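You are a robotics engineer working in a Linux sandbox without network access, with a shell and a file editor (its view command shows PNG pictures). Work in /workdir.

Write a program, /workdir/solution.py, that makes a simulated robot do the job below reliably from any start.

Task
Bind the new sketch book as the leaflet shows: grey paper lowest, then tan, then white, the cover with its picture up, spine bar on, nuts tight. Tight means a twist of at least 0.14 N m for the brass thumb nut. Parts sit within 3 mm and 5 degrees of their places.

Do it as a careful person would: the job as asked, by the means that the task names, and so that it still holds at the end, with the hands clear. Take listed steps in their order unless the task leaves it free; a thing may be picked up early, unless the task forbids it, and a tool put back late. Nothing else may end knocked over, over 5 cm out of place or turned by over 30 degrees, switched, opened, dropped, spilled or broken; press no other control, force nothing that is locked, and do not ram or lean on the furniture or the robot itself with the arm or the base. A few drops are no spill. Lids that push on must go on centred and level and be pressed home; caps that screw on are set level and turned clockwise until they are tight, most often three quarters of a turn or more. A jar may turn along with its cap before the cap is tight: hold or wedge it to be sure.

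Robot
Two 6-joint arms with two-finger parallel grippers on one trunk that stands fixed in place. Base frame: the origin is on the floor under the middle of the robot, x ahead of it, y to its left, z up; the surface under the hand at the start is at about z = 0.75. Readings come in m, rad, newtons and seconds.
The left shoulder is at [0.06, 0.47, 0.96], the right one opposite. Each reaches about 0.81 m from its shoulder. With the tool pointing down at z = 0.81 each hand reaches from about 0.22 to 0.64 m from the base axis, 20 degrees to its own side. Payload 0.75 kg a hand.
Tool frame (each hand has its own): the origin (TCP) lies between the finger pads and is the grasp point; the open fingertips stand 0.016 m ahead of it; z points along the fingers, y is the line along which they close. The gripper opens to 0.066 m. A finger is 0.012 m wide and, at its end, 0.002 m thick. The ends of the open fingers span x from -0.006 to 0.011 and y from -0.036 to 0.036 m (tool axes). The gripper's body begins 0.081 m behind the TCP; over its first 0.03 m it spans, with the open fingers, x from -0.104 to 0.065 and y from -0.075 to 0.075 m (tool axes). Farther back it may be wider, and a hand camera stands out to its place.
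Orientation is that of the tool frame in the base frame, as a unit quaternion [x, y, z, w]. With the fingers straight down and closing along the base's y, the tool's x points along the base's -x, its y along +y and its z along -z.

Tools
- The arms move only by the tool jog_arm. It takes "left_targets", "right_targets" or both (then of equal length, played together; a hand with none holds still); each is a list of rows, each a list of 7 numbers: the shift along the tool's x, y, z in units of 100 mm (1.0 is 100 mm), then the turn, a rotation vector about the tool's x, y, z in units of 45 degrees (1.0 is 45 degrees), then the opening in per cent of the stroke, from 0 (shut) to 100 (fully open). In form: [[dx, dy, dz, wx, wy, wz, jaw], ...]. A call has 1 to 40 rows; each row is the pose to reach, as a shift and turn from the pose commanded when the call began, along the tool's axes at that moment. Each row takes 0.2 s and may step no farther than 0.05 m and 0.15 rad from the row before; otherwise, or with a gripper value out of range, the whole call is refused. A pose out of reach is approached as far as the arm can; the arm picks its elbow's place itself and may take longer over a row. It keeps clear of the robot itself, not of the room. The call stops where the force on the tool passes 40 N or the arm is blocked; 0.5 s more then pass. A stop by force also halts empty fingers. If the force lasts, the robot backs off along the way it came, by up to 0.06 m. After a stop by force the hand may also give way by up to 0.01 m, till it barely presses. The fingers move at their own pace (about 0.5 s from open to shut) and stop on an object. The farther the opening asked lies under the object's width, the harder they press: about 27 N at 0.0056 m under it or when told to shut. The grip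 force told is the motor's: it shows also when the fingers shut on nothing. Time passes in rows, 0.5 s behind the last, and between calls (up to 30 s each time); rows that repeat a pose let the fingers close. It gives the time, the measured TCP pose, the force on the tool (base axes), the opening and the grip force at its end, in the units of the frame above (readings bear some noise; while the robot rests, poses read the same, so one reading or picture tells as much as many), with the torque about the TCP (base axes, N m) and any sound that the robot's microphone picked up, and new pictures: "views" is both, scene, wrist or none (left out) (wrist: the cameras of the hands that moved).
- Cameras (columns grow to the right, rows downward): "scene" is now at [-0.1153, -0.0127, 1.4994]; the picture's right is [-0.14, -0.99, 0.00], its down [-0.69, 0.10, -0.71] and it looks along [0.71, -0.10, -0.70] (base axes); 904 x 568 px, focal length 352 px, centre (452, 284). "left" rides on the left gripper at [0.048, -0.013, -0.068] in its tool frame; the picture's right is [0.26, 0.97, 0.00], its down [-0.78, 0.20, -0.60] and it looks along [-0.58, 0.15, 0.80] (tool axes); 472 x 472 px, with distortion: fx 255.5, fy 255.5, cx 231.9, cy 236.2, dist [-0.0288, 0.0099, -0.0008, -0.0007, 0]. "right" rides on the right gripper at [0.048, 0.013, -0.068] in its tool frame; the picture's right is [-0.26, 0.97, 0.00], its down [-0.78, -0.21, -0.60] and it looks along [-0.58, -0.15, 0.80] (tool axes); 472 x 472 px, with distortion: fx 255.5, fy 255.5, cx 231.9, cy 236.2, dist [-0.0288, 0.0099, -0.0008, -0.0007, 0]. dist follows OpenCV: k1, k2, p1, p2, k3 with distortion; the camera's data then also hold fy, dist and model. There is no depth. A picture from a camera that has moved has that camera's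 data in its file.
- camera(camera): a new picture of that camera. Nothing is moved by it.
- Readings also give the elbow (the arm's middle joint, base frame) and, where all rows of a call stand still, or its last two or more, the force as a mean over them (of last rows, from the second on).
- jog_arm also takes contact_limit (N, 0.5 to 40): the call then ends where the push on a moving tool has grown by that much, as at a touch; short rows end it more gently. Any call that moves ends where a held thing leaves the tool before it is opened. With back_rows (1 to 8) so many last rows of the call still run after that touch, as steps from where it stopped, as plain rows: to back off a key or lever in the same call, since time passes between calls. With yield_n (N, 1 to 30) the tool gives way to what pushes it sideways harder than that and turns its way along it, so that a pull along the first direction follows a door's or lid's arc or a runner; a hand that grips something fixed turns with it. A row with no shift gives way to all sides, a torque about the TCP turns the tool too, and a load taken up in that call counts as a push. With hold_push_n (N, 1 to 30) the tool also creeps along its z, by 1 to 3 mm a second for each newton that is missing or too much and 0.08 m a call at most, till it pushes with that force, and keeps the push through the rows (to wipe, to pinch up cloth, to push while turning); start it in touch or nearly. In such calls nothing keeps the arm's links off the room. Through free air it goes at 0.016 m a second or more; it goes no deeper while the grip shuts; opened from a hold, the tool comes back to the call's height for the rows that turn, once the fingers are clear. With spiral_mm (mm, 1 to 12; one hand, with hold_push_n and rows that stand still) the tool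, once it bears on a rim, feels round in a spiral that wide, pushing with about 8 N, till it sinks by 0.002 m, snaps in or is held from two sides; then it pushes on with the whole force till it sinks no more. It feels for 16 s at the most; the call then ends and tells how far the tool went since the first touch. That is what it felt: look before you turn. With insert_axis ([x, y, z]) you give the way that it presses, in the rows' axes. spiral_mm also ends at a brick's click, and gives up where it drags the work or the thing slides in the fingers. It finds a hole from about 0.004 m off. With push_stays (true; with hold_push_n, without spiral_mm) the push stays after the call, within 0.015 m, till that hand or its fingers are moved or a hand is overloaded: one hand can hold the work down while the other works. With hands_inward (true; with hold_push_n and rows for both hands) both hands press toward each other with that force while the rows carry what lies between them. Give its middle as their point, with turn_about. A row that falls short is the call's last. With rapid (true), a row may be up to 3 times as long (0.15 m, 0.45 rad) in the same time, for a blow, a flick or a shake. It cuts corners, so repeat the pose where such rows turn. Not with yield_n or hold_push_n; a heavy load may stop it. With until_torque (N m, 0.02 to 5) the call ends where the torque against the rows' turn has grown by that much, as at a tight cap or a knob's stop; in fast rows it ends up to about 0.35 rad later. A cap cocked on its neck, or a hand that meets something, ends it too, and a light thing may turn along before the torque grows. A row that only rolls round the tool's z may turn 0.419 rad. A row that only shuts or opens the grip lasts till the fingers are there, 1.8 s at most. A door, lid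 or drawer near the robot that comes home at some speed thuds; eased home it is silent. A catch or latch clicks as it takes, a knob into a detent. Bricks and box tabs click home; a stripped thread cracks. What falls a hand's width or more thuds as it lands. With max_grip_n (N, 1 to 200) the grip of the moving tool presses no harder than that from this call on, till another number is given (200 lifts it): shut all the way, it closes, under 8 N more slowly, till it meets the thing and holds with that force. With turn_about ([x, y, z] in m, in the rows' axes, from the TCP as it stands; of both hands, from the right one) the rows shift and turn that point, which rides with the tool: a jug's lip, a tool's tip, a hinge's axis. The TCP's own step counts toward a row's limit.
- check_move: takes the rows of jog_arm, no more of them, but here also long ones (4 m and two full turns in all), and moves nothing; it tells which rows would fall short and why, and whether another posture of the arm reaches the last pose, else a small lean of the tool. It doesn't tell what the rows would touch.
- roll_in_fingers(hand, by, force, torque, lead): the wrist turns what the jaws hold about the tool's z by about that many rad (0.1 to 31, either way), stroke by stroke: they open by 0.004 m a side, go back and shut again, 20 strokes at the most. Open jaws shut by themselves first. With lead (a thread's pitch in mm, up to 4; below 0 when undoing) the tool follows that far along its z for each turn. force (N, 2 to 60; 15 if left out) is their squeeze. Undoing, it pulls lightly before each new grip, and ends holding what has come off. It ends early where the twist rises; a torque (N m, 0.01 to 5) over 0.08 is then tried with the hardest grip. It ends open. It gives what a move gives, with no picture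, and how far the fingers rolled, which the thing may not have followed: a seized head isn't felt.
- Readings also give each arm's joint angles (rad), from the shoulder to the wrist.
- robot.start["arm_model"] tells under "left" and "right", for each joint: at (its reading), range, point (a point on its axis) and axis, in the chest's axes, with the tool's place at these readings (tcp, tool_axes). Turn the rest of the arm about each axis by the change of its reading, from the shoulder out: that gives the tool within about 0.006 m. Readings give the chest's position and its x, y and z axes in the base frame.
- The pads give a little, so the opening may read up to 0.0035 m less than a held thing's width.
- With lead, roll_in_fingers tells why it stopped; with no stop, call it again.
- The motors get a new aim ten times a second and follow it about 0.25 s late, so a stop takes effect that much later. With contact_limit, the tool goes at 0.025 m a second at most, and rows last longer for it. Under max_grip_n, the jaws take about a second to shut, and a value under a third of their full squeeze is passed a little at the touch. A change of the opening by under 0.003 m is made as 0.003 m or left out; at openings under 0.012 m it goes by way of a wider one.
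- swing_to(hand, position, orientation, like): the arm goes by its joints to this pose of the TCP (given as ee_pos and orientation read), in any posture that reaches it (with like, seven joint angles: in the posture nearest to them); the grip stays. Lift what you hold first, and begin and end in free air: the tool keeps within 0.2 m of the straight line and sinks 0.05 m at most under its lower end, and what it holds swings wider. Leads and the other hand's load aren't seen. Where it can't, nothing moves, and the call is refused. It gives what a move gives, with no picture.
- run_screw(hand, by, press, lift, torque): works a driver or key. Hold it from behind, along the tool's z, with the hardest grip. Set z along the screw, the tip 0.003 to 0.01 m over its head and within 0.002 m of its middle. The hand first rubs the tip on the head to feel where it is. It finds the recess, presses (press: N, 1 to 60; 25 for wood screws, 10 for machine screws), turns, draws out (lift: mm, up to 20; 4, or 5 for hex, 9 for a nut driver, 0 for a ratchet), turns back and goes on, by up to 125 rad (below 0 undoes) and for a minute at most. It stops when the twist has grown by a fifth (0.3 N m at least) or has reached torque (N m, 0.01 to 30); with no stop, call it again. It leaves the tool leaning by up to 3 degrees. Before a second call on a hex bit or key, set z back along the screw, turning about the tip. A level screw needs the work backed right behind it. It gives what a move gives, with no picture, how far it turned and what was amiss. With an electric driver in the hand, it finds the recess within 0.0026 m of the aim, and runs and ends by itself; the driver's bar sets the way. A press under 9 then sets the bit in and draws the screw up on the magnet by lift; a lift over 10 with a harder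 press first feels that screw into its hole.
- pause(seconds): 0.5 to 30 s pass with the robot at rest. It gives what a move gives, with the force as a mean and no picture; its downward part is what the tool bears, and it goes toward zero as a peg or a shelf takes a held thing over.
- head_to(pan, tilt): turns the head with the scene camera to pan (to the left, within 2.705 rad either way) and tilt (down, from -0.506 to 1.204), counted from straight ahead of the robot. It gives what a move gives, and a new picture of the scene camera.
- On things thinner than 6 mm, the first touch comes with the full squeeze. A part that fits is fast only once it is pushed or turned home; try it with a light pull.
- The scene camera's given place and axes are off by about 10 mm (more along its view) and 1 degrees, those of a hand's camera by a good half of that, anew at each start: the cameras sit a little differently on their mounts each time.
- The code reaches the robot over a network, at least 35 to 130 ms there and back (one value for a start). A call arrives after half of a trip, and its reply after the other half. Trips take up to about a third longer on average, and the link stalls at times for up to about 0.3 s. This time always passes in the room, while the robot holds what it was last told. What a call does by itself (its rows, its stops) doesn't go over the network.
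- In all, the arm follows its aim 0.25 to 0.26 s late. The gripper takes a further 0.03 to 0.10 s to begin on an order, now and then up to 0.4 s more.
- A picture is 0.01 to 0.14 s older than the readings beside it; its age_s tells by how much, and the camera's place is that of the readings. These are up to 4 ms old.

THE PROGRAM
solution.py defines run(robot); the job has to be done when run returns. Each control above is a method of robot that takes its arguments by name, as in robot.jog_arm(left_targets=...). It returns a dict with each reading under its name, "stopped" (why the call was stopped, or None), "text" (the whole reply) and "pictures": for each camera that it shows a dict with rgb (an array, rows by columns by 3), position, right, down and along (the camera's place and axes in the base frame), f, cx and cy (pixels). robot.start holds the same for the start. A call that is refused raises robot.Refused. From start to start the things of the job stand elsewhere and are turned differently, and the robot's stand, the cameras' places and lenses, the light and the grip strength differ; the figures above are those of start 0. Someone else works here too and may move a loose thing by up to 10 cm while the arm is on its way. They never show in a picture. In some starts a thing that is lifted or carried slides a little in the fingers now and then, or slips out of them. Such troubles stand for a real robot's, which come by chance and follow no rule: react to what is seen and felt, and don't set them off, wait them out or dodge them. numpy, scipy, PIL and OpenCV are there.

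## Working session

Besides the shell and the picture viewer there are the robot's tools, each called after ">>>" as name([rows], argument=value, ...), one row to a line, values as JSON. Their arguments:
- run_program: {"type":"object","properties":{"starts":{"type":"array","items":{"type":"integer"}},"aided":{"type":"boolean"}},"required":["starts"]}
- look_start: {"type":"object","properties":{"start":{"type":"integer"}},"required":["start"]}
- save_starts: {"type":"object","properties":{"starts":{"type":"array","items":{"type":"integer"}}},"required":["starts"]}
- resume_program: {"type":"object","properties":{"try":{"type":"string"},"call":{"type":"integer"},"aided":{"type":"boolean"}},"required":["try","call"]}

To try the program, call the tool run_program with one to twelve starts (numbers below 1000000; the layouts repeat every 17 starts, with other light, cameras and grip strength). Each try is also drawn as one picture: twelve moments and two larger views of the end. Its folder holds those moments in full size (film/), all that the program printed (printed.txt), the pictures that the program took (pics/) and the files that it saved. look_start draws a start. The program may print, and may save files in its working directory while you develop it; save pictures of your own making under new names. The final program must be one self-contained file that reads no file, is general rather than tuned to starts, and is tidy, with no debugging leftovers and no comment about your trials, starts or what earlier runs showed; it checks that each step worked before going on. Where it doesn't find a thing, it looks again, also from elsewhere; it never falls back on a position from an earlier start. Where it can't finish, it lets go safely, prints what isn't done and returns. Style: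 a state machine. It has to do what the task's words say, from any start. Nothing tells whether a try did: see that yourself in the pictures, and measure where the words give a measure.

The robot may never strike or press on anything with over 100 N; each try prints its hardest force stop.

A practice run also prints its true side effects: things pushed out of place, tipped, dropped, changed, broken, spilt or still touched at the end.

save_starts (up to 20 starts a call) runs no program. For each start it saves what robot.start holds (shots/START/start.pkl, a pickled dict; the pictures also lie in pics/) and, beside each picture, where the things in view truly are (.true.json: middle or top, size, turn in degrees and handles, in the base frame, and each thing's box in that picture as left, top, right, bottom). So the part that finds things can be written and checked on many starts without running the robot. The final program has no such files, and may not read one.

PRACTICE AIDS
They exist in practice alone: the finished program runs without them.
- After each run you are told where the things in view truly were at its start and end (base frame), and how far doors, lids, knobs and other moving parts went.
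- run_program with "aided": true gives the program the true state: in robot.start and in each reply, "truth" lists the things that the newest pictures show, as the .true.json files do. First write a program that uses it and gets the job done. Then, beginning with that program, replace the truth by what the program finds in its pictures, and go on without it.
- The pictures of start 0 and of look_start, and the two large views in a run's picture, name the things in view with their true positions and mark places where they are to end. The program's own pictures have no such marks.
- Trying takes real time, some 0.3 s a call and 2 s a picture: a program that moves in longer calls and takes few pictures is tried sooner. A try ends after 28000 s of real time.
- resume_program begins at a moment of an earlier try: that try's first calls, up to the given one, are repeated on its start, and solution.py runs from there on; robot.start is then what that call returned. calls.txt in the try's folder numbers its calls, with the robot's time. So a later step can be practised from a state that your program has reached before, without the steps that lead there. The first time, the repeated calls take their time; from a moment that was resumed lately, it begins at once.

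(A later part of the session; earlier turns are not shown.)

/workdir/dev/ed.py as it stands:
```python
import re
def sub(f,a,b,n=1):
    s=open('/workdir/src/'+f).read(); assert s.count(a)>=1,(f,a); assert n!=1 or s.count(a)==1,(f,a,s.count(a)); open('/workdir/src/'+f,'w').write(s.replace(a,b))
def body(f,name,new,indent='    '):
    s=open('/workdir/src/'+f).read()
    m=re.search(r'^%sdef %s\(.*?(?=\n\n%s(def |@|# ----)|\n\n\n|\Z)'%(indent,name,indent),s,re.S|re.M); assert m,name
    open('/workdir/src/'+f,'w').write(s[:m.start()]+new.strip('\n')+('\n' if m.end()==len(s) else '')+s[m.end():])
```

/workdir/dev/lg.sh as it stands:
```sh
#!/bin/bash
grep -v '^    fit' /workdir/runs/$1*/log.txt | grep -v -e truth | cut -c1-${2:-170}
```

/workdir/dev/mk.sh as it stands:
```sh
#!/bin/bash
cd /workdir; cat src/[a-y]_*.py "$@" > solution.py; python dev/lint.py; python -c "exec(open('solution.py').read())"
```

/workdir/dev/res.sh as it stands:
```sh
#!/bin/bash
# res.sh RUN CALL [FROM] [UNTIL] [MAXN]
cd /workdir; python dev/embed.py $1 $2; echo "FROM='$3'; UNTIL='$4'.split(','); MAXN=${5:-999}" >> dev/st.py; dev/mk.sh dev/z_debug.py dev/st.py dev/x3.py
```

```bash
cd /workdir && cat src/e_hand.py
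```

```text
# ------------------------------------------------------------------ the arms

UPPER_ARM, FOREARM, WRIST = np.array([0.05955, 0, 0.3]), 0.3, 0.1998
LOW = np.array([-3.0, -1.78, 0.06, -3.0, -1.80, -3.0])
HIGH = np.array([3.0, 1.20, 3.05, 3.0, 2.15, 3.0])
ADAPTATION = np.array([0.3, 0.5, 0.5, 0.2, 0.2, 0.2])
REACH = 0.588      # from the shoulder to the wrist, short of the stretched arm
STROKE = 0.066
DOWN = turned(Y, 180)
WRIST_DOWN = np.array([0, 0, 1.5, 0, 1.5, 0])            # the posture for work from above
WRIST_UP = np.array([0.8, 0, 2.5, 1.0, -0.6, -0.6])      # the right arm's posture with a plate


class Trouble(Exception):
    """A step didn't work."""


def forward(q):
    """The tool's pose from the shoulder."""
    upper = rot(Z * q[0]) @ rot(Y * q[1])
    fore = upper @ rot(Y * q[2])
    R = fore @ rot(Z * q[3]) @ rot(Y * q[4]) @ rot(Z * q[5])
    return pose(upper @ UPPER_ARM + fore[:, 2] * FOREARM + R[:, 2] * WRIST, R)


def backward(T, near):
    """The joint angles for a pose from the shoulder, elbow up, or None."""
    w = T[:3, 3] - T[:3, 2] * WRIST
    upper, kink = norm(UPPER_ARM), math.atan2(UPPER_ARM[0], UPPER_ARM[2])
    cosine = (w @ w - upper ** 2 - FOREARM ** 2) / (2 * upper * FOREARM)
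    if abs(cosine) > 0.995:
        return None
    bend = math.acos(cosine)
    waist = math.atan2(w[1], w[0])
    lift = (math.atan2(norm(w[:2]), w[2]) - kink
            - math.atan2(FOREARM * math.sin(bend), upper + FOREARM * cosine))
    M = (rot(Z * waist) @ rot(Y * (lift + bend + kink))).T @ T[:3, :3]
    both = [np.array([waist, lift, bend + kink, math.atan2(s * M[1, 2], s * M[0, 2]),
                      s * math.acos(np.clip(M[2, 2], -1, 1)), math.atan2(s * M[2, 1], -s * M[2, 0])])
            for s in (1, -1)]
    return min(both, key=lambda q: np.abs(q - near)[:5].sum())


def loads(q):
    """Lever arms of the arm's weight at the shoulder, the elbow and the wrist."""
    wrist = forward(q)[:2, 2] @ [math.cos(q[0]), math.sin(q[0])]
    elbow = 0.3 * math.sin(q[1] + q[2]) + 0.06 * wrist
    return np.array([0.474 * math.sin(q[1] + 0.196) + elbow, elbow, wrist])


def dead_band(q):
    """By how much a resting joint's command exceeds its reading: the middle and half the width."""
    shoulder, elbow, _ = loads(q)
    return (np.array([0, -0.037 * shoulder - 0.003, -0.017 * elbow, 0, 0, 0]),
            np.array([0.0025, 0.005 + 0.024 * abs(shoulder), 0.003 + 0.008 * abs(elbow), 0.002, 0.003, 0.003]))


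def between(A, B, step, turn):
    """Poses along the straight way from A to B, without A."""
    twist = to_twist(inv(A) @ B)
    n = max(1, math.ceil(max(norm(twist[:3]) / step, norm(twist[3:]) / turn)))
    return [A @ from_twist(twist * k / n) for k in range(1, n + 1)]


class Link:
    """The robot with its newest readings."""

    def __init__(self, robot):
        self.robot, self.now = robot, dict(robot.start)

    def call(self, name, **arguments):
        try:
            reply = getattr(self.robot, name)(**arguments)
        except self.robot.Refused as refusal:
            raise Trouble(f"{name} was refused: {refusal}")
        self.now.update(reply)
        return reply

    def view(self, camera):
        return View(self.call("camera", camera=camera)["pictures"][camera])


class Hand:
    """One arm. It is moved in the board's frame and learns its own errors from its camera.

    The errors are a Kalman filter's state: the joints' offsets, their sag, the
    board's place and the camera's seat.
    """
    JOINTS, SAG, BOARD, SEAT = slice(0, 6), slice(6, 9), slice(9, 15), slice(15, 21)

    def __init__(self, link, side):
        self.link, self.side = link, side
        s = 1 if side == "left" else -1
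        self.signs = np.array([-s, 1, 1, -s, 1, -s])
        self.shoulder = shifted(0.06, 0.47 * s, 0.96)
        along, right = np.array([-0.5764, 0.153 * s, 0.8027]), np.array([0.2562 * s, 0.9666, 0])
        self.seat = pose((0.0476, -0.0127 * s, -0.068), upright(np.c_[right, np.cross(along, right), along]))
        self.opening = self.width       # what the fingers are told with every move
        self.forget_command()
        self.start_afresh()

    def start_afresh(self):
        self.board, self.errors = np.eye(4), np.zeros(21)
        self.doubt = np.diag(np.r_[np.array([0.5, 0.7, 0.7, 1.2, 1.2, 3.5, 0.5, 0.5, 0.3]) * DEG,
                                   0.015, 0.015, 0.003, np.array([0.15, 0.15, 1.2]) * DEG,
                                   0.004, 0.004, 0.006, np.full(3, 0.35 * DEG)] ** 2)

    # ---- where it is

    @property
    def angles(self):
        return np.array(self.link.now[self.side + "_joint angles"])[[0, 1, 3, 4, 5, 6]] * self.signs

    @property
    def width(self):
        return self.link.now[self.side + "_grip_width"]

    @property
    def jaw(self):
        return float(np.clip(self.opening / STROKE * 100, 0, 100))

    def holds(self, width, within=0.003):
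        return self.link.now[self.side + "_finger_force"] > 3 and abs(self.width + 0.0007 - width) < min(within, width * 0.6)

    @property
    def twist(self):
        """The torque with which the tool turns something clockwise."""
        return -self.tool[:3, 2] @ self.link.now[self.side + "_torque"]

    def bent(self, q, errors):
        return errors[self.JOINTS] + np.insert(errors[self.SAG] * loads(q), [0, 2, 3], 0)

    def root(self, errors):
        return inv(self.board @ from_twist(errors[self.BOARD])) @ self.shoulder

    def tool_at(self, q, errors):
        return self.root(errors) @ forward(q + self.bent(q, errors))

    @property
    def tool(self):
        return self.tool_at(self.angles, self.errors)

    @property
    def mount(self):
        return self.seat @ from_twist(self.errors[self.SEAT])

    @property
    def camera(self):
        return self.tool @ self.mount

    def solve(self, T, near=WRIST_DOWN, roll=None):
        """The readings at which the tool truly has the pose T (but for its roll, if given), or None."""
        q = backward(inv(self.root(self.errors)) @ T, near)
        if q is None:
            return None
        q = q - self.bent(q, self.errors)
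        q[5] = (q[5] + math.pi) % (2 * math.pi) - math.pi if roll is None else roll
        return q if (q > LOW).all() and (q < HIGH).all() else None

    def stretch(self, T):
        """How far the wrist is from the shoulder with the tool at T."""
        return norm(T[:3, 3] - T[:3, 2] * WRIST - self.root(self.errors)[:3, 3])

    def within_reach(self, T):
        """The pose T, leaning back towards the shoulder as far as the arm needs."""
        axis = unit(np.cross(T[:3, 3] - self.root(self.errors)[:3, 3], Z))
        leaning = (pose(T[:3, 3], rot(axis * degrees * DEG) @ T[:3, :3]) for degrees in range(45))
        return next((U for U in leaning if self.stretch(U) < REACH), T)

    def outwards(self, place):
        """The heading from the shoulder to a place, in degrees."""
        x, y = place[:2] - self.root(self.errors)[:2, 3]
        return math.atan2(y, x) / DEG

    def fits(self, T, obstacles, width, room=0.0015):
        """Whether the arm reaches T from above and the hand has room there."""
        q = self.solve(T)
        if self.stretch(T) > REACH or q is None or np.minimum(q - LOW, HIGH - q)[3:].min() < 0.3:
            return False
        points = apply(T, hand_skin(width))
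        return all(solid.distance(points).min() > room for solid in obstacles)

    # ---- what it sees

    def look(self):
        view = self.link.view(self.side)
        view.pose = self.camera
        for finger in placed(inv(self.mount), Finger.pair(self.width)):
            corners = finger.corners[:, :2] / np.maximum(finger.corners[:, 2:], 0.004) * view.focal + view.centre
            tip = corners[:2].mean(0)
            outline = np.vstack([corners, tip + 4 * (corners[[2, 5]] - tip)])
            cv2.fillConvexPoly(view.mask, cv2.convexHull(outline.astype(np.int32)), 1)
        view.mask = cv2.dilate(view.mask, np.ones((9, 9), np.uint8))
        return view

    def _slopes(self, predict):
        T = predict(self.errors)
        return T, np.array([to_twist(inv(T) @ predict(self.errors + 1e-5 * e)) / 1e-5 for e in np.eye(21)]).T

    def _learn(self, view, model, others, predict, samples, least):
        """Locates a model whose pose in the camera's frame depends on the errors, and updates these."""
        guess, J = self._slopes(predict)
        noise = spread(0.0003, 0.05) ** 2
        fit = locate(view, model, others, guess, np.linalg.cholesky(2 * J @ self.doubt @ J.T + 5 * noise), samples)
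        if fit.share < least or fit.count < 40:
            return None
        before, information = self.errors.copy(), fit.information @ inv(np.eye(6) + noise @ fit.information)
        for _ in range(2):
            T, J = self._slopes(predict)
            doubt = inv(inv(self.doubt) + J.T @ information @ J)
            miss = to_twist(inv(T) @ fit.place) + J @ (self.errors - before)
            self.errors = before + doubt @ J.T @ information @ miss
        self.doubt = doubt
        return fit

    def learn_seat(self, view, scenery):
        """Finds the camera's seat from the fingers' edges."""
        mask, view.mask = view.mask, np.zeros_like(view.mask)
        fit = self._learn(view, Finger.pair(self.width), placed(inv(view.pose), scenery),
                          lambda errors: inv(self.seat @ from_twist(errors[self.SEAT])), 3000, 0.6)
        view.mask = mask
        return fit is not None

    def learn_place(self, view, model, scenery, samples=600):
        """Finds the hand's true pose from a picture of things whose place on the board is known."""
        q, camera, doubt = self.angles, view.pose, self.doubt.copy()

        def predict(errors):
            return inv(self.tool_at(q, errors) @ self.seat @ from_twist(errors[self.SEAT])) @ camera

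        for samples, least in ((samples, 0.4), (4000, 0.55)):
            fit = self._learn(view, placed(inv(camera), model), placed(inv(camera), scenery), predict, samples, least)
            if fit:
                view.pose = camera @ inv(fit.place)
                return True
            self.doubt_board(0.01)
        self.doubt = doubt
        return False

    def doubt_board(self, shift):
        """Allows for the loose board having been pushed."""
        self.doubt[self.BOARD, self.BOARD] += np.diag([shift, shift, 0, 0, 0, 2 * shift]) ** 2

    # ---- how it moves

    def play(self, commands):
        """Sends joint commands as rows. Returns why the move was stopped, or None."""
        path = [self.command]
        for q in commands:
            for n in itertools.count(1):
                leg = np.linspace(path[-1], q, n + 1)
                steps = np.array([to_twist(inv(forward(a)) @ forward(b)) for a, b in zip(leg, leg[1:])])
                if max(norm(steps[:, :3], axis=1).max() / 0.045, norm(steps[:, 3:], axis=1).max() / 0.135,
                       np.abs(leg[1] - leg[0]).max() / 0.2) <= 1:
                    break
            path += list(leg[1:])
        for first in range(1, len(path), 40):
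            chunk, back = path[first:first + 40], inv(forward(self.command))
            rows = [[*map(float, to_twist(back @ forward(q)) * np.repeat([10, 4 / math.pi], 3)), self.jaw]
                    for q in chunk]
            stopped = self.link.call("jog_arm", **{self.side + "_targets": rows})["stopped"]
            self.doubt[self.JOINTS, self.JOINTS] += np.diag(np.minimum(np.abs(chunk[-1] - self.command), 0.1) * 0.02) ** 2
            self.command = chunk[-1]
            if stopped:
                self.forget_command()
                return stopped
        return None

    def forget_command(self):
        """Reckons the robot's command anew from the readings, after the robot has changed it by itself."""
        self.command = self.angles + dead_band(self.angles)[0]
        self.long_moves = 0
        self.slack = np.zeros((2, 6))      # what each joint needs beyond its dead band, going down and going up

    def drive(self, path):
        """Goes through joint angles, with each command set beyond the joint's friction."""
        travel = np.ptp([self.angles, *path], axis=0)
        self.slack *= np.exp(-travel / 0.3)
        commands, last, lead, way = [], self.angles, self.command - self.angles, np.zeros(6, int)
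        for q in path:
            moves = np.abs(q - last) > 0.0014
            way = np.where(moves, np.sign(q - last), way).astype(int)
            middle, half = dead_band(q)
            lead = np.where(way == 0, lead, middle + way * half + np.where(way > 0, *self.slack[::-1]))
            last = np.where(moves, q, last)
            commands.append(last + lead)
        stopped = self.play(commands)
        if stopped:
            return stopped
        short = (last - self.angles) * (way != 0)
        if np.abs(short).max() > 0.1:
            self.forget_command()
        elif travel.max() > 0.15:
            self.long_moves += 1
            drift = short * max(0.15, 1 / (self.long_moves + 0.3))
            self.command, short = self.command - drift, short - drift
        self.slack = np.clip(self.slack + short * np.where([way < 0, way > 0], ADAPTATION, 0.2), -0.015, 0.015)
        return None

    def plan(self, poses, step, whole=True):
        path = [self.angles]
        for here, goal in zip([self.tool, *poses], poses):
            for T in between(here, goal, step, step * 3.3):
                q = self.solve(T, path[-1])
                if q is None and whole:
                    raise Trouble(f"the {self.side} hand can't reach {np.round(T[:3, 3], 3)}")
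                path += [] if q is None else [q]
        return path[1:]

    def swing(self, T):
        """Moves the tool straight to T, while the last joint takes the way that its range leaves."""
        here, path, end = self.tool, [self.angles], self.solve(T)
        if end is None:
            raise Trouble(f"the {self.side} hand can't reach {np.round(T[:3, 3], 3)}")
        bend = unit(np.cross(here[:3, 2], T[:3, 2])) * math.acos(np.clip(here[:3, 2] @ T[:3, 2], -1, 1))
        way = T[:3, 3] - here[:3, 3]
        n = math.ceil(max(norm(way) / 0.035, (norm(bend) + abs(end[5] - path[0][5])) / 0.12, 1))
        for s in np.arange(1, n + 1) / n:
            U = pose(here[:3, 3] + s * way, rot(s * bend) @ here[:3, :3])
            q = self.solve(U, WRIST_DOWN, (1 - s) * path[0][5] + s * end[5])
            path += [] if q is None else [q]
        self.go(path[1:])

    def go(self, path):
        stopped = self.drive(path)
        if stopped:
            raise Trouble(f"the {self.side} arm was stopped: {stopped}")

    def move(self, *poses, step=0.035):
        """Moves the tool along straight lines through poses."""
        self.go(self.plan(poses, step))

    def withdraw(self, *poses, step=0.02):
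        """As move, but only as far as the arm reaches."""
        self.go(self.plan(poses, step, whole=False))

    def settle(self, T, within=0.001, tries=3):
        """Corrects the pose until the tool is at T."""
        for _ in range(tries):
            miss = to_twist(inv(self.tool) @ T)
            if norm(miss[:3]) < within and norm(miss[3:]) < 8 * within:
                return
            self.move(T, step=0.01)

    def lower(self, T, within, tries=4):
        """Comes down to T and corrects the pose sideways, but never upwards."""
        for _ in range(tries):
            self.move(shifted(z=np.clip(self.tool[2, 3] - T[2, 3], -0.002, 0)) @ T, step=0.008)
            miss = (self.tool - T)[:3, 3]
            if norm(miss[:2]) < within and -0.004 < miss[2] < 0.002:
                return

    def hold_height(self):
        """Commands the shoulder to near the middle of its friction, so that the hand creeps neither up nor down."""
        command, (middle, half) = self.command.copy(), dead_band(self.angles)
        command[1] = self.angles[1] + middle[1] + 0.45 * half[1]
        self.play([command])

    def roll(self, angle, step=0.4):
        """Turns the last joint alone."""
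        n = math.ceil(abs(angle) / step)
        rows = [[0, 0, 0, 0, 0, float(angle * k / n * 4 / math.pi), self.jaw] for k in range(1, n + 1)]
        self.command = self.command + [0, 0, 0, 0, 0, angle]
        if self.link.call("jog_arm", **{self.side + "_targets": rows})["stopped"]:
            self.forget_command()

    def grip(self, opening, rows=3):
        self.opening = opening
        self.play([self.command] * rows)
```

```bash
cd /workdir && cat dev/z_debug.py dev/x2.py dev/x3.py dev/embed.py; cut -c1-300 dev/st.py
```

```text
import pickle,time,os
np.set_printoptions(precision=4,suppress=True,linewidth=170)
def tw(T):
    t=to_twist(T); return '[%s | %s]'%(' '.join('%.1f'%x for x in t[:3]*1000),' '.join('%.1f'%x for x in t[3:]/DEG))
DBG=dict(n=0,fits=[],link=None,moves=[])
_view=Link.view
def view_(self,camera):
    v=_view(self,camera); DBG['n']+=1; v.n=DBG['n']; v.cam=camera; DBG['link']=self
    pickle.dump(dict(rgb=v.rgb,focal=v.focal,centre=v.centre,dist=v.dist,pose=v.pose),open('v%03d.pkl'%v.n,'wb')); return v
Link.view=view_
_call=Link.call
def call_(self,name,**kw):
    DBG['calls']=DBG.get('calls',0)+1
    r=_call(self,name,**kw)
    if r.get('stopped'): say('   STOPPED',name,r['stopped'])
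    if 'sound' in r['text'] or 'heard' in r['text']: say('   SOUND',[l for l in r['text'].split('\n') if 'sound' in l or 'heard' in l])
    return r
Link.call=call_
_locate=locate
def plain(s): return (s.corners,) if isinstance(s,Finger) else (s.place,s.size,s.colour,s.round,s.holes)
def locate(view,model,others,guess,sigma,*a,**k):
    fit=_locate(view,model,others,guess,sigma,*a,**k)
    n=getattr(view,'n',0)
    if not hasattr(view,'saved'):
        view.saved=True; pickle.dump(dict(rgb=view.rgb,focal=view.focal,centre=view.centre,dist=view.dist,pose=view.pose),open('v%03d.pkl'%n,'wb'))
    DBG['fits'].append(dict(n=n,model=[plain(s) for s in model],others=[plain(s) for s in others],guess=guess,sigma=sigma,pose=view.pose,place=fit.place.copy(),share=fit.share,mask=np.packbits(view.mask),a=a,k=k))
    if True: (print if DBG.get('verbose',False) else DBG.setdefault('log',[]).append)('    fit %d v%d %s %d solids share %.2f n %d cost %.1f moved %s'%(len(DBG['fits'])-1,n,getattr(view,'cam','')[:1],len(model),fit.share,fit.count,fit.cost,tw(inv(guess)@fit.place)))
    return fit
_play=Hand.play
def play_(self,commands):
    q0,c0=self.angles,self.command.copy(); r=_play(self,commands)
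    DBG['moves'].append(dict(side=self.side,q0=q0,c0=c0,q=self.angles,c=self.command.copy(),n=len(commands),t=self.link.now['time_s'],w=self.width)); return r
Hand.play=play_
def dump():
    open('log.txt','w').write('\n'.join(DBG.get('log',[]))+'\n')
    pickle.dump(DBG.get('truths',{}),open('truths.pkl','wb')); pickle.dump(DBG['fits'],open('fits.pkl','wb')); pickle.dump(DBG['moves'],open('moves.pkl','wb'))
def say(*a): DBG.setdefault('log',[]).append(' '.join(map(str,('[%d %.0fs]'%(DBG.get('calls',0),DBG['link'].now['time_s'] if DBG['link'] else 0),*a))))
def debug_stop(state):
    DBG['nstates']=DBG.get('nstates',0)+1
    if state.__name__ in DBG.get('until',()) or DBG['nstates']>=DBG.get('maxn',9999):
        save_state(state.__self__,state.__name__); return True
def report(self,what):
    h,n=self.left,self.link.now
    say('  ',what,'tip',((inv(self.on_post(self.post,0))@h.tool@shifted(z=0.016))[:3,3]*1000).round(1),'lean %.1f'%lean(h.tool@DOWN),'j6 %.2f'%h.angles[5],'w %.1f'%(h.width*1000),n['left_finger_force'],'F',n['left_wrist_force'],'Tz %.2f'%np.dot(n['left_torque'],-h.tool[:3,2]))
def state_of(job):
    return dict(book=job.book,rack=job.rack,stack=[plain(p) for p in job.stack],held=job.held,hands={h.side:{k:v for k,v in h.__dict__.items() if k!='link'} for h in(job.left,job.right)},extra={k:v for k,v in job.__dict__.items() if k not in('link','left','right','book','rack','stack','held')})
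def restore(job,s):
    job.book,job.rack,job.held=s['book'],s['rack'],s['held']; job.stack=[Solid(*t) for t in s['stack']]
    job.__dict__.update(s['extra'])
    if 'nut' in s['extra']: job.loose=job.nut if job.nut is not None else job.bar
    if not isinstance(job.strokes,Counter): job.strokes=Counter(); job.firm=Counter({x:1 for x in job.tight})
    for h in(job.left,job.right): h.__dict__.update(s['hands'][h.side])
def save_state(job,name):
    pickle.dump((state_of(job),name),open('state%03d.pkl'%DBG.get('calls',0),'wb'))
def truth_hook():
    call=Link.call
    def c2(self,name,**kw):
        r=call(self,name,**kw)
        if name=='camera' and r.get('truth') and DBG.get('truth',True):
            DBG.setdefault('truths',{})[DBG['n']+1]=r['truth']
            say('     truth',' '.join('%s%s y%s t%s'%(x['name'][:4],x['centre'],x['yaw'],x['tilt']) for x in r['truth'] if x['name'][:4] in DBG.get('show',('bras','back','spin'))))
        return r
    Link.call=c2
def run(robot):
    job=Job(robot); DBG['link']=job.link; truth_hook()
    try: job.run()
    finally: dump()
def run(robot):
    job=Job(robot); DBG['link']=job.link; restore(job,STATE); truth_hook(); DBG['until']=UNTIL; DBG['maxn']=MAXN
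    job.find_board=getattr(job,FROM or STATE_NAME)
    try: job.run()
    finally: dump()
# embed.py RUN CALL -> dev/st.py
import sys,glob,base64,zlib
d=sorted(glob.glob('/workdir/runs/%s*'%sys.argv[1]))[0]; n=int(sys.argv[2])
open('/workdir/dev/st.py','w').write("import base64,zlib\nSTATE,STATE_NAME=pickle.loads(zlib.decompress(base64.b64decode(%r)))\nDBG['calls']=%d\n"%(base64.b64encode(zlib.compress(open(d+'/state%03d.pkl'%n,'rb').read())).decode(),n))
import base64,zlib
STATE,STATE_NAME=pickle.loads(zlib.decompress(base64.b64decode('eJzNegk0le27NyJKooEGiepV0kRvmdL9RIWSMkaGjJutsNk2ITLLsJVhlzFDZlEypXA/5lSKShkyZAoNqDShHD330/c/3/+807e+ddY521qGZ9/b/t3Xdf2G517bh/PSFkk24uHFkmByWtBop1lMIQcXe0f37aaWNDplu72LHcPWnE43d2cxF5nSKZY0B2cG3cWSwYpmMbmIlSwmt4MVWhLNUmcLZO1nt2CdZ2mzJNTZ
DBG['calls']=119
FROM='check_part'; UNTIL='find_bar'.split(','); MAXN=12
```

```bash
cd /workdir && python - <<'E'
exec(open('dev/ed.py').read())
s=open('dev/z_debug.py').read()
s=s.replace("if k not in('link','left','right','book','rack','stack','held')}","if k not in('link','left','right','book','rack','stack','held') and not callable(v)}")
s=s.replace("""    if 'nut' in s['extra']: job.loose=job.nut if job.nut is not None else job.bar
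    if not isinstance(job.strokes,Counter): job.strokes=Counter(); job.firm=Counter({x:1 for x in job.tight})
""","")
open('dev/z_debug.py','w').write(s)
E
dev/res.sh 031_start9 119 check_part find_bar 12
```

```text
(no output)
```

>>> resume_program(try="031_start9", call=119, aided=true)

```text
start 9: the program ran to its end; ended at 235 s after 76 calls; force stops 0; side effects: none; picture: runs/033_start9/film.png
truly, at the start (base frame, m): back cover with posts middle [0.425, -0.045, 0.804], turned -90.0 degrees; grey paper block middle [0.415, -0.295, 0.86], turned 163.0 degrees; tan paper block middle [0.415, -0.385, 0.86], turned 139.0 degrees; white paper block middle [0.415, -0.25, 0.86], turned 147.0 degrees; front cover with daisies middle [0.415, -0.338, 0.863], turned 90.0 degrees; spine bar middle [0.415, 0.13, 0.776], turned -90.0 degrees; brass thumb nut middle [0.519, 0.258, 0.769], turned 148.0 degrees; brass thumb nut middle [0.529, 0.031, 0.769], turned -48.0 degrees; brass thumb nut middle [0.335, 0.058, 0.769], turned 4.0 degrees; binding drawing board middle [0.515, -0.08, 0.773], turned -90.0 degrees; leaflet middle [0.672, -0.08, 0.895], turned -90.0 degrees
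truly, at the end (base frame, m): back cover with posts middle [0.425, -0.044, 0.804], turned -90.0 degrees; grey paper block middle [0.424, -0.043, 0.792], turned -91.0 degrees; tan paper block middle [0.424, -0.043, 0.797], turned -90.0 degrees; white paper block middle [0.426, -0.042, 0.802], turned -91.0 degrees; front cover with daisies middle [0.424, -0.044, 0.806], turned -91.0 degrees; spine bar middle [0.415, 0.13, 0.776], turned -90.0 degrees; brass thumb nut middle [0.519, 0.258, 0.769], turned 148.0 degrees; brass thumb nut middle [0.529, 0.031, 0.769], turned -48.0 degrees; brass thumb nut middle [0.335, 0.058, 0.769], turned 4.0 degrees; binding drawing board middle [0.515, -0.08, 0.773], turned -90.0 degrees; leaflet middle [0.672, -0.08, 0.895], turned -90.0 degrees
```

```bash
cd /workdir && dev/lg.sh 033 200 | head -120
```

```text
[119 168s] == check_part
[120 168s] posts [-0.9 0.3 0.0 | 0.0 -0.0 -0.2] 0.6
[120 168s] seated [-0.4 -0.1 10.7 | 0.3 9.1 -1.9] 0.89
[120 168s] == retake_plate
[129 179s] width 0.0023 23.1
[129 179s] == thread_part
[130 179s] holes [[0.5, 1.8, 1.8], [-0.2, 0.1, -6.2], [-0.9, -1.5, -14.2]] aim 5.0 aside [0. 0. 0.] [-9.4, -7.9, 19.7]
[132 182s] holes [[1.0, 0.1, -0.7], [1.0, 0.1, -1.0], [1.0, 0.1, -1.2]] aim 1.8 aside [0. 0. 0.] [2.4, 6.1, -6.8]
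[134 183s] holes [[-0.7, -1.4, -7.9], [-0.7, -1.3, -7.9], [-0.7, -1.2, -7.9]] aim -5.7 aside [0. 0. 0.] [-1.3, -2.5, 3.8]
[134 183s] == release_plate
[135 184s] lowered [-1.0 -0.9 10.8 | -9.0 -0.1 0.2]
[138 190s] == check_part
[139 190s] posts [-0.9 0.4 0.0 | 0.0 -0.0 -0.1] 0.56
[139 190s] seated [-0.5 -0.4 10.3 | 0.2 8.6 -1.5] 0.85
[139 190s] == retake_plate
[148 201s] width 0.0023 23.2
[148 201s] == thread_part
[149 201s] holes [[0.9, 0.8, 1.5], [0.2, -0.5, -6.2], [-0.4, -1.7, -13.8]] aim 5.0 aside [0. 0. 0.] [-8.5, -6.8, 13.8]
[151 203s] holes [[2.6, -1.5, 0.6], [2.6, -1.4, 0.3], [2.6, -1.3, 0.1]] aim 1.5 aside [0. 0. 0.] [2.5, 4.6, -6.9]
[153 205s] holes [[1.0, -0.7, 3.5], [1.0, -0.7, 3.6], [1.0, -0.6, 3.7]] aim 4.0 aside [0. 0. 0.] [2.1, 3.5, -7.6]
[155 206s] holes [[0.7, -1.5, 0.2], [0.7, -1.7, -0.0], [0.7, -1.8, -0.2]] aim -1.3 aside [0. 0. 0.] [-1.6, -4.6, 4.5]
[157 207s] holes [[1.1, -1.3, -0.6], [1.1, -1.4, -0.5], [1.1, -1.4, -0.3]] aim 1.0 aside [0. 0. 0.] [-0.6, -2.1, -4.7]
[159 208s] holes [[2.2, -0.5, 2.1], [2.2, -0.7, 2.0], [2.2, -1.0, 1.9]] aim 1.0 aside [0. 0. 0.] [-1.1, -0.8, -6.9]
[161 209s] holes [[-0.1, 1.2, 2.8], [-0.1, 1.1, 2.7], [-0.1, 1.1, 2.7]] aim 2.1 aside [0. 0. 0.] [2.7, 4.3, -5.7]
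[163 210s] holes [[1.5, 0.0, 0.7], [1.5, -0.0, 0.7], [1.5, -0.1, 0.8]] aim -2.2 aside [0. 0. 0.] [-1.6, -4.4, 3.4]
[165 211s] holes [[0.9, -0.3, 0.8], [0.9, -0.4, 0.9], [0.9, -0.5, 1.0]] aim 1.0 aside [0. 0. 0.] [1.9, 4.6, -7.7]
[167 213s] holes [[-0.8, 0.6, 0.6], [-0.8, 0.6, 0.8], [-0.8, 0.5, 0.9]] aim -4.0 aside [0. 0. 0.] [-3.1, -4.2, 3.0]
[169 214s] holes [[0.2, 0.7, -0.2], [0.2, 0.8, -0.1], [0.2, 0.9, 0.0]] aim -4.1 aside [-0.  0.  0.] [-1.4, -5.0, 4.5]
[171 215s] holes [[1.3, -1.4, 0.1], [1.3, -1.4, 0.2], [1.3, -1.4, 0.3]] aim 1.0 aside [ 0.1 -0.8  0. ] [2.6, 3.4, -7.7]
[173 216s] holes [[0.4, -0.5, 0.2], [0.4, -0.5, 0.3], [0.4, -0.5, 0.5]] aim -4.7 aside [ 0.1 -0.8  0. ] [-0.5, -4.3, 3.6]
[175 217s] holes [[1.6, 1.1, -0.6], [1.6, 0.7, -0.6], [1.6, 0.4, -0.6]] aim -4.5 aside [0.5 0.6 0. ] [-2.9, -8.3, 4.4]
[177 218s] holes [[-1.1, 1.8, 4.5], [-1.1, 1.9, 4.6], [-1.1, 2.1, 4.7]] aim 4.0 aside [-1.1 -0.2  0. ] [2.1, 4.5, -7.3]
[179 220s] holes [[-1.2, 0.8, 4.6], [-1.2, 0.9, 4.6], [-1.2, 1.0, 4.6]] aim 3.0 aside [-1.1 -0.2  0. ] [2.2, 1.0, -0.2]
[181 221s] holes [[-1.3, 0.3, 0.3], [-1.3, 0.2, 0.2], [-1.3, 0.1, 0.2]] aim -0.4 aside [-1.1 -0.2  0. ] [-2.0, -4.5, 4.4]
[183 222s] holes [[-1.0, 0.8, -0.1], [-1.0, 0.7, 0.1], [-1.0, 0.7, 0.2]] aim -4.7 aside [-1.1 -0.2  0. ] [-3.1, -4.3, 5.0]
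[185 223s] holes [[0.9, 0.0, -0.9], [0.9, -0.1, -1.0], [0.9, -0.1, -1.0]] aim 1.0 aside [ 1.  -0.6  0. ] [1.2, 4.3, -7.4]
[187 224s] holes [[0.8, -1.5, -4.9], [0.8, -1.5, -4.7], [0.8, -1.5, -4.6]] aim -5.9 aside [ 1.  -0.6  0. ] [-1.8, -4.3, 4.0]
[189 226s] holes [[1.9, -0.6, -7.6], [1.9, -0.6, -7.8], [1.9, -0.6, -8.1]] aim -9.0 aside [ 1.  -0.6  0. ] [-3.1, -4.6, 4.0]
[189 226s] == release_plate
[190 227s] lowered [2.4 -0.4 9.5 | -8.9 0.2 -0.1]
[193 234s] == check_part
[195 235s] posts [-0.2 0.5 0.0 | 0.0 -0.0 -0.3] 0.69
[195 235s] seated [-0.7 -0.5 -0.4 | 0.0 0.1 -0.3] 0.88
[195 235s] picture 152.5805 43.014114
```

```bash
cd /workdir && cat src/d_model.py; ls runs/033_start9 runs/033_start9/film; cat runs/033_start9/calls.txt | sed -n 125,142p | cut -c1-200
```

```text
# ------------------------------------------------------------------ the kit
# The board's frame: origin on the board's top under the middle of the jig,
# x away from the robot, y towards the posts, z up.

WOOD, BEECH, WALNUT = (165, 148, 112), (160, 122, 88), (120, 82, 65)
DARK, BRASS, RUBBER = (50, 50, 56), (150, 115, 30), (45, 45, 45)

TABLE_Z, BACK_Z, WALL_Z, TIP_Z = -0.012, 0.027, 0.0315, 0.060
POST_X, POST_Y, POST_R, HOLE_R = (-0.047, 0.0, 0.047), 0.081, 0.0024, 0.0033
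RACK_X, RACK_Z, SLOTS_Y = -0.010, 0.005, (-0.205, -0.250, -0.2935, -0.340)
RACK_PLAY = spread([0.002, 0.002, 0.003], [1, 0.7, 0.7])

BOARD = [
    block((-0.170, 0.350), (-0.385, 0.315), (TABLE_Z, 0), WOOD),
    block((-0.0762, 0.0762), (-0.0494, 0.1033), (0, 0.024), BEECH),
    block((-0.0763, 0.0763), (0.0955, 0.1037), (0.024, WALL_Z), BEECH),
    *(block((s * 0.0685, s * 0.0763), (-0.048, 0.1037), (0.024, WALL_Z), BEECH) for s in (-1, 1)),
    *(block((x - 0.005, x + 0.005), (0.150, 0.200), (0, 0.010), BEECH) for x in (-0.034, 0.014)),
]
TABLE = block((-0.20, 0.60), (-1.2, 0.6), (-0.04, TABLE_Z), (155, 162, 165))
LEAFLET = Solid(shifted(0.155, -0.035) @ turned(Y, 23.5) @ shifted(0.001, 0, 0.145), (0.002, 0.42, 0.29), (195, 195, 198))
SURROUNDINGS = [
    TABLE, LEAFLET,
    *(block((x - 0.0067, x + 0.0067), (-0.3535, -0.1915), (0, 0.031), WALNUT) for x in (-0.0335, 0.0135)),
    # the jig's inner faces lie in shadow
    block((-0.0684, 0.0684), (0.0952, 0.0954), (0.024, WALL_Z), DARK),
    *(block((s * 0.0682, s * 0.0684), (-0.048, 0.0954), (0.024, WALL_Z), DARK) for s in (-1, 1)),
    block((-0.0684, 0.0684), (-0.048, 0.0954), (0.024, 0.0242), DARK),
]
BACK_COVER = block((-0.0675, 0.0675), (-0.095, 0.095), (0.024, BACK_Z), DARK)


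def posts(low, high, places=POST_X):
    return [Solid(shifted(x, POST_Y, (low + high) / 2), (2 * POST_R, 2 * POST_R, high - low), BRASS, True)
            for x in places]


@dataclass
class Part:
    """A flat part with three holes. Its frame: origin under the middle hole, z up, x along the holes."""
    name: str
    size: tuple
    colour: tuple
    hole_y: float              # of the holes, from the part's middle

    @property
    def solid(self):
        holes = tuple((x, self.hole_y, HOLE_R) for x in POST_X)
        return Solid(shifted(0, -self.hole_y, self.size[2] / 2), self.size, self.colour, holes=holes)

    @property
    def hold(self):
        """The tool's pose on a plate: by its faces, at the edge that is nearest to the robot."""
        width, length, thickness = self.size
        way = rot(Z * -63 * DEG) @ Y
        return pose((0.014 - width / 2, 0.048 - self.hole_y - length / 2, thickness / 2), np.c_[np.cross(Z, way), Z, way])

    def in_rack(self, slot_y):
        above_foot = self.size[1] / 2 - self.hole_y
        return shifted(RACK_X, slot_y - self.size[2] / 2, RACK_Z + above_foot) @ turned(X, -90)


GREY = Part("grey paper", (0.131, 0.186, 0.005), (130, 132, 140), 0.079)
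TAN = Part("tan paper", (0.131, 0.186, 0.005), (170, 138, 88), 0.079)
WHITE = Part("white paper", (0.131, 0.186, 0.005), (195, 195, 193), 0.079)
COVER = Part("front cover", (0.135, 0.190, 0.003), DARK, 0.081)
BAR = Part("spine bar", (0.135, 0.024, 0.008), WALNUT, 0.0)
PICTURE = block((-0.0357, 0.0357), (-0.1435, -0.0434), (0.003, 0.0034), (190, 200, 210))    # in the cover's frame
PLATES = (GREY, TAN, WHITE, COVER)
PARTS = (*PLATES, BAR)

# The nut's frame: origin in its middle, z towards its closed top.
NUT = [Solid(shifted(z=0.0021), (0.0198, 0.0198, 0.0076), BRASS, True, ((0, 0, 0.0094),)),
       Solid(shifted(z=-0.00385), (0.0128, 0.0128, 0.0043), BRASS, True, ((0, 0, 0.0028),))]
NUT_RESTS = {0: 0.006, 40: 0.009, 85: 0.010, 180: 0.006}    # how a nut can lie: its lean -> height of its middle


class Finger:
    """One finger in the tool's frame, as a convex solid with three edges that show well."""
    CORNERS = np.array([[0.0092, 0, 0.016], [-0.0006, 0, 0.016], [-0.0189, 0.0049, -0.035],
                        [0.0092, 0.002, 0.016], [0.0149, 0.0139, -0.012], [0.0200, 0.0246, -0.037],
                        [0.0200, 0.0051, -0.037], [-0.0189, 0.0246, -0.035]])
    round, colour = False, RUBBER

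    def __init__(self, corners):
        self.corners = corners

    @classmethod
    def pair(cls, width):
        return [cls((cls.CORNERS + [0, width / 2, 0]) * [1, side, 1]) for side in (-1, 1)]

    def at(self, T):
        return Finger(apply(T, self.corners))

    def hit(self, rays):
        planes = ConvexHull(self.corners).equations
        towards = rays @ planes[:, :3].T + 1e-12
        reach = -planes[:, 3] / towards
        depth = np.where(towards < 0, reach, 0).max(1)
        depth[depth > np.where(towards > 0, reach, np.inf).min(1)] = np.inf
        return depth, np.zeros_like(rays)

    def outline(self, eye, step=0.0005):
        points, ways = [], []
        for a, b in self.corners[[[0, 1], [1, 2], [3, 4]]]:
            s = np.arange(2 * step, norm(b - a) - 2 * step, step)
            points.append(a + s[:, None] * unit(b - a))
            ways.append(np.tile(unit(b - a) * step, (len(s), 1)))
        return np.vstack(points), np.vstack(ways), np.zeros(sum(map(len, points)), bool)


@functools.cache
def hand_skin(width):
    """Points on the outside of the fingers, the camera, the gripper's body and the wrist, in the tool's frame."""
    share = np.linspace(0, 1, 12)[:, None]
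    points = [a + share * (b - a) for finger in Finger.pair(width) for a, b in itertools.combinations(finger.corners, 2)]
    for x, y, z in (((-0.025, 0.025), width / 2 + 0.03, (-0.055, -0.045)), ((-0.03, 0.03), width / 2 + 0.04, (-0.081, -0.06)),
                    ((0.03, 0.065), 0.03, (-0.111, -0.057)), ((-0.04, 0.04), 0.075, (-0.111, -0.081)),
                    ((-0.104, 0), 0.04, (-0.17, -0.081)), ((-0.04, 0.04), 0.04, (-0.24, -0.111))):
        axes = [np.linspace(low, high, 2 + int((high - low) / 0.012)) for low, high in (x, (-y, y), z)]
        points.append(np.stack(np.meshgrid(*axes), -1).reshape(-1, 3))
    return np.vstack(points)


runs/033_start9:
calls.txt
film
film.png
fits.pkl
log.txt
moves.pkl
pics
printed.txt
solution.py
state119.pkl
state120.pkl
state129.pkl
state134.pkl
state138.pkl
state139.pkl
state148.pkl
state189.pkl
state193.pkl
state195.pkl
truths.pkl
v001.pkl
v002.pkl
v003.pkl
v004.pkl
v005.pkl
v006.pkl
v007.pkl
v008.pkl
v009.pkl
v010.pkl
v011.pkl
v012.pkl
v013.pkl
v014.pkl
v015.pkl
v016.pkl
v017.pkl
v018.pkl
v019.pkl
v020.pkl
v021.pkl
v022.pkl
v023.pkl
v024.pkl
v025.pkl
v026.pkl
v027.pkl

runs/033_start9/film:
00_165s.png
01_175s.png
02_175s.png
03_186s.png
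04_196s.png
05_196s.png
06_207s.png
07_207s.png
08_218s.png
09_232s.png
10_232s.png
11_235s.png
125 175.2 s jog_arm
126 176.0 s jog_arm
127 176.7 s jog_arm
128 177.7 s jog_arm
129 179.1 s jog_arm
130 179.2 s camera
131 181.6 s jog_arm
132 181.7 s camera
133 182.8 s jog_arm
134 182.8 s camera
135 184.1 s jog_arm
136 186.1 s jog_arm
137 187.9 s jog_arm
138 190.5 s jog_arm
139 190.6 s camera
140 193.7 s jog_arm
141 194.5 s jog_arm
142 195.3 s jog_arm
```

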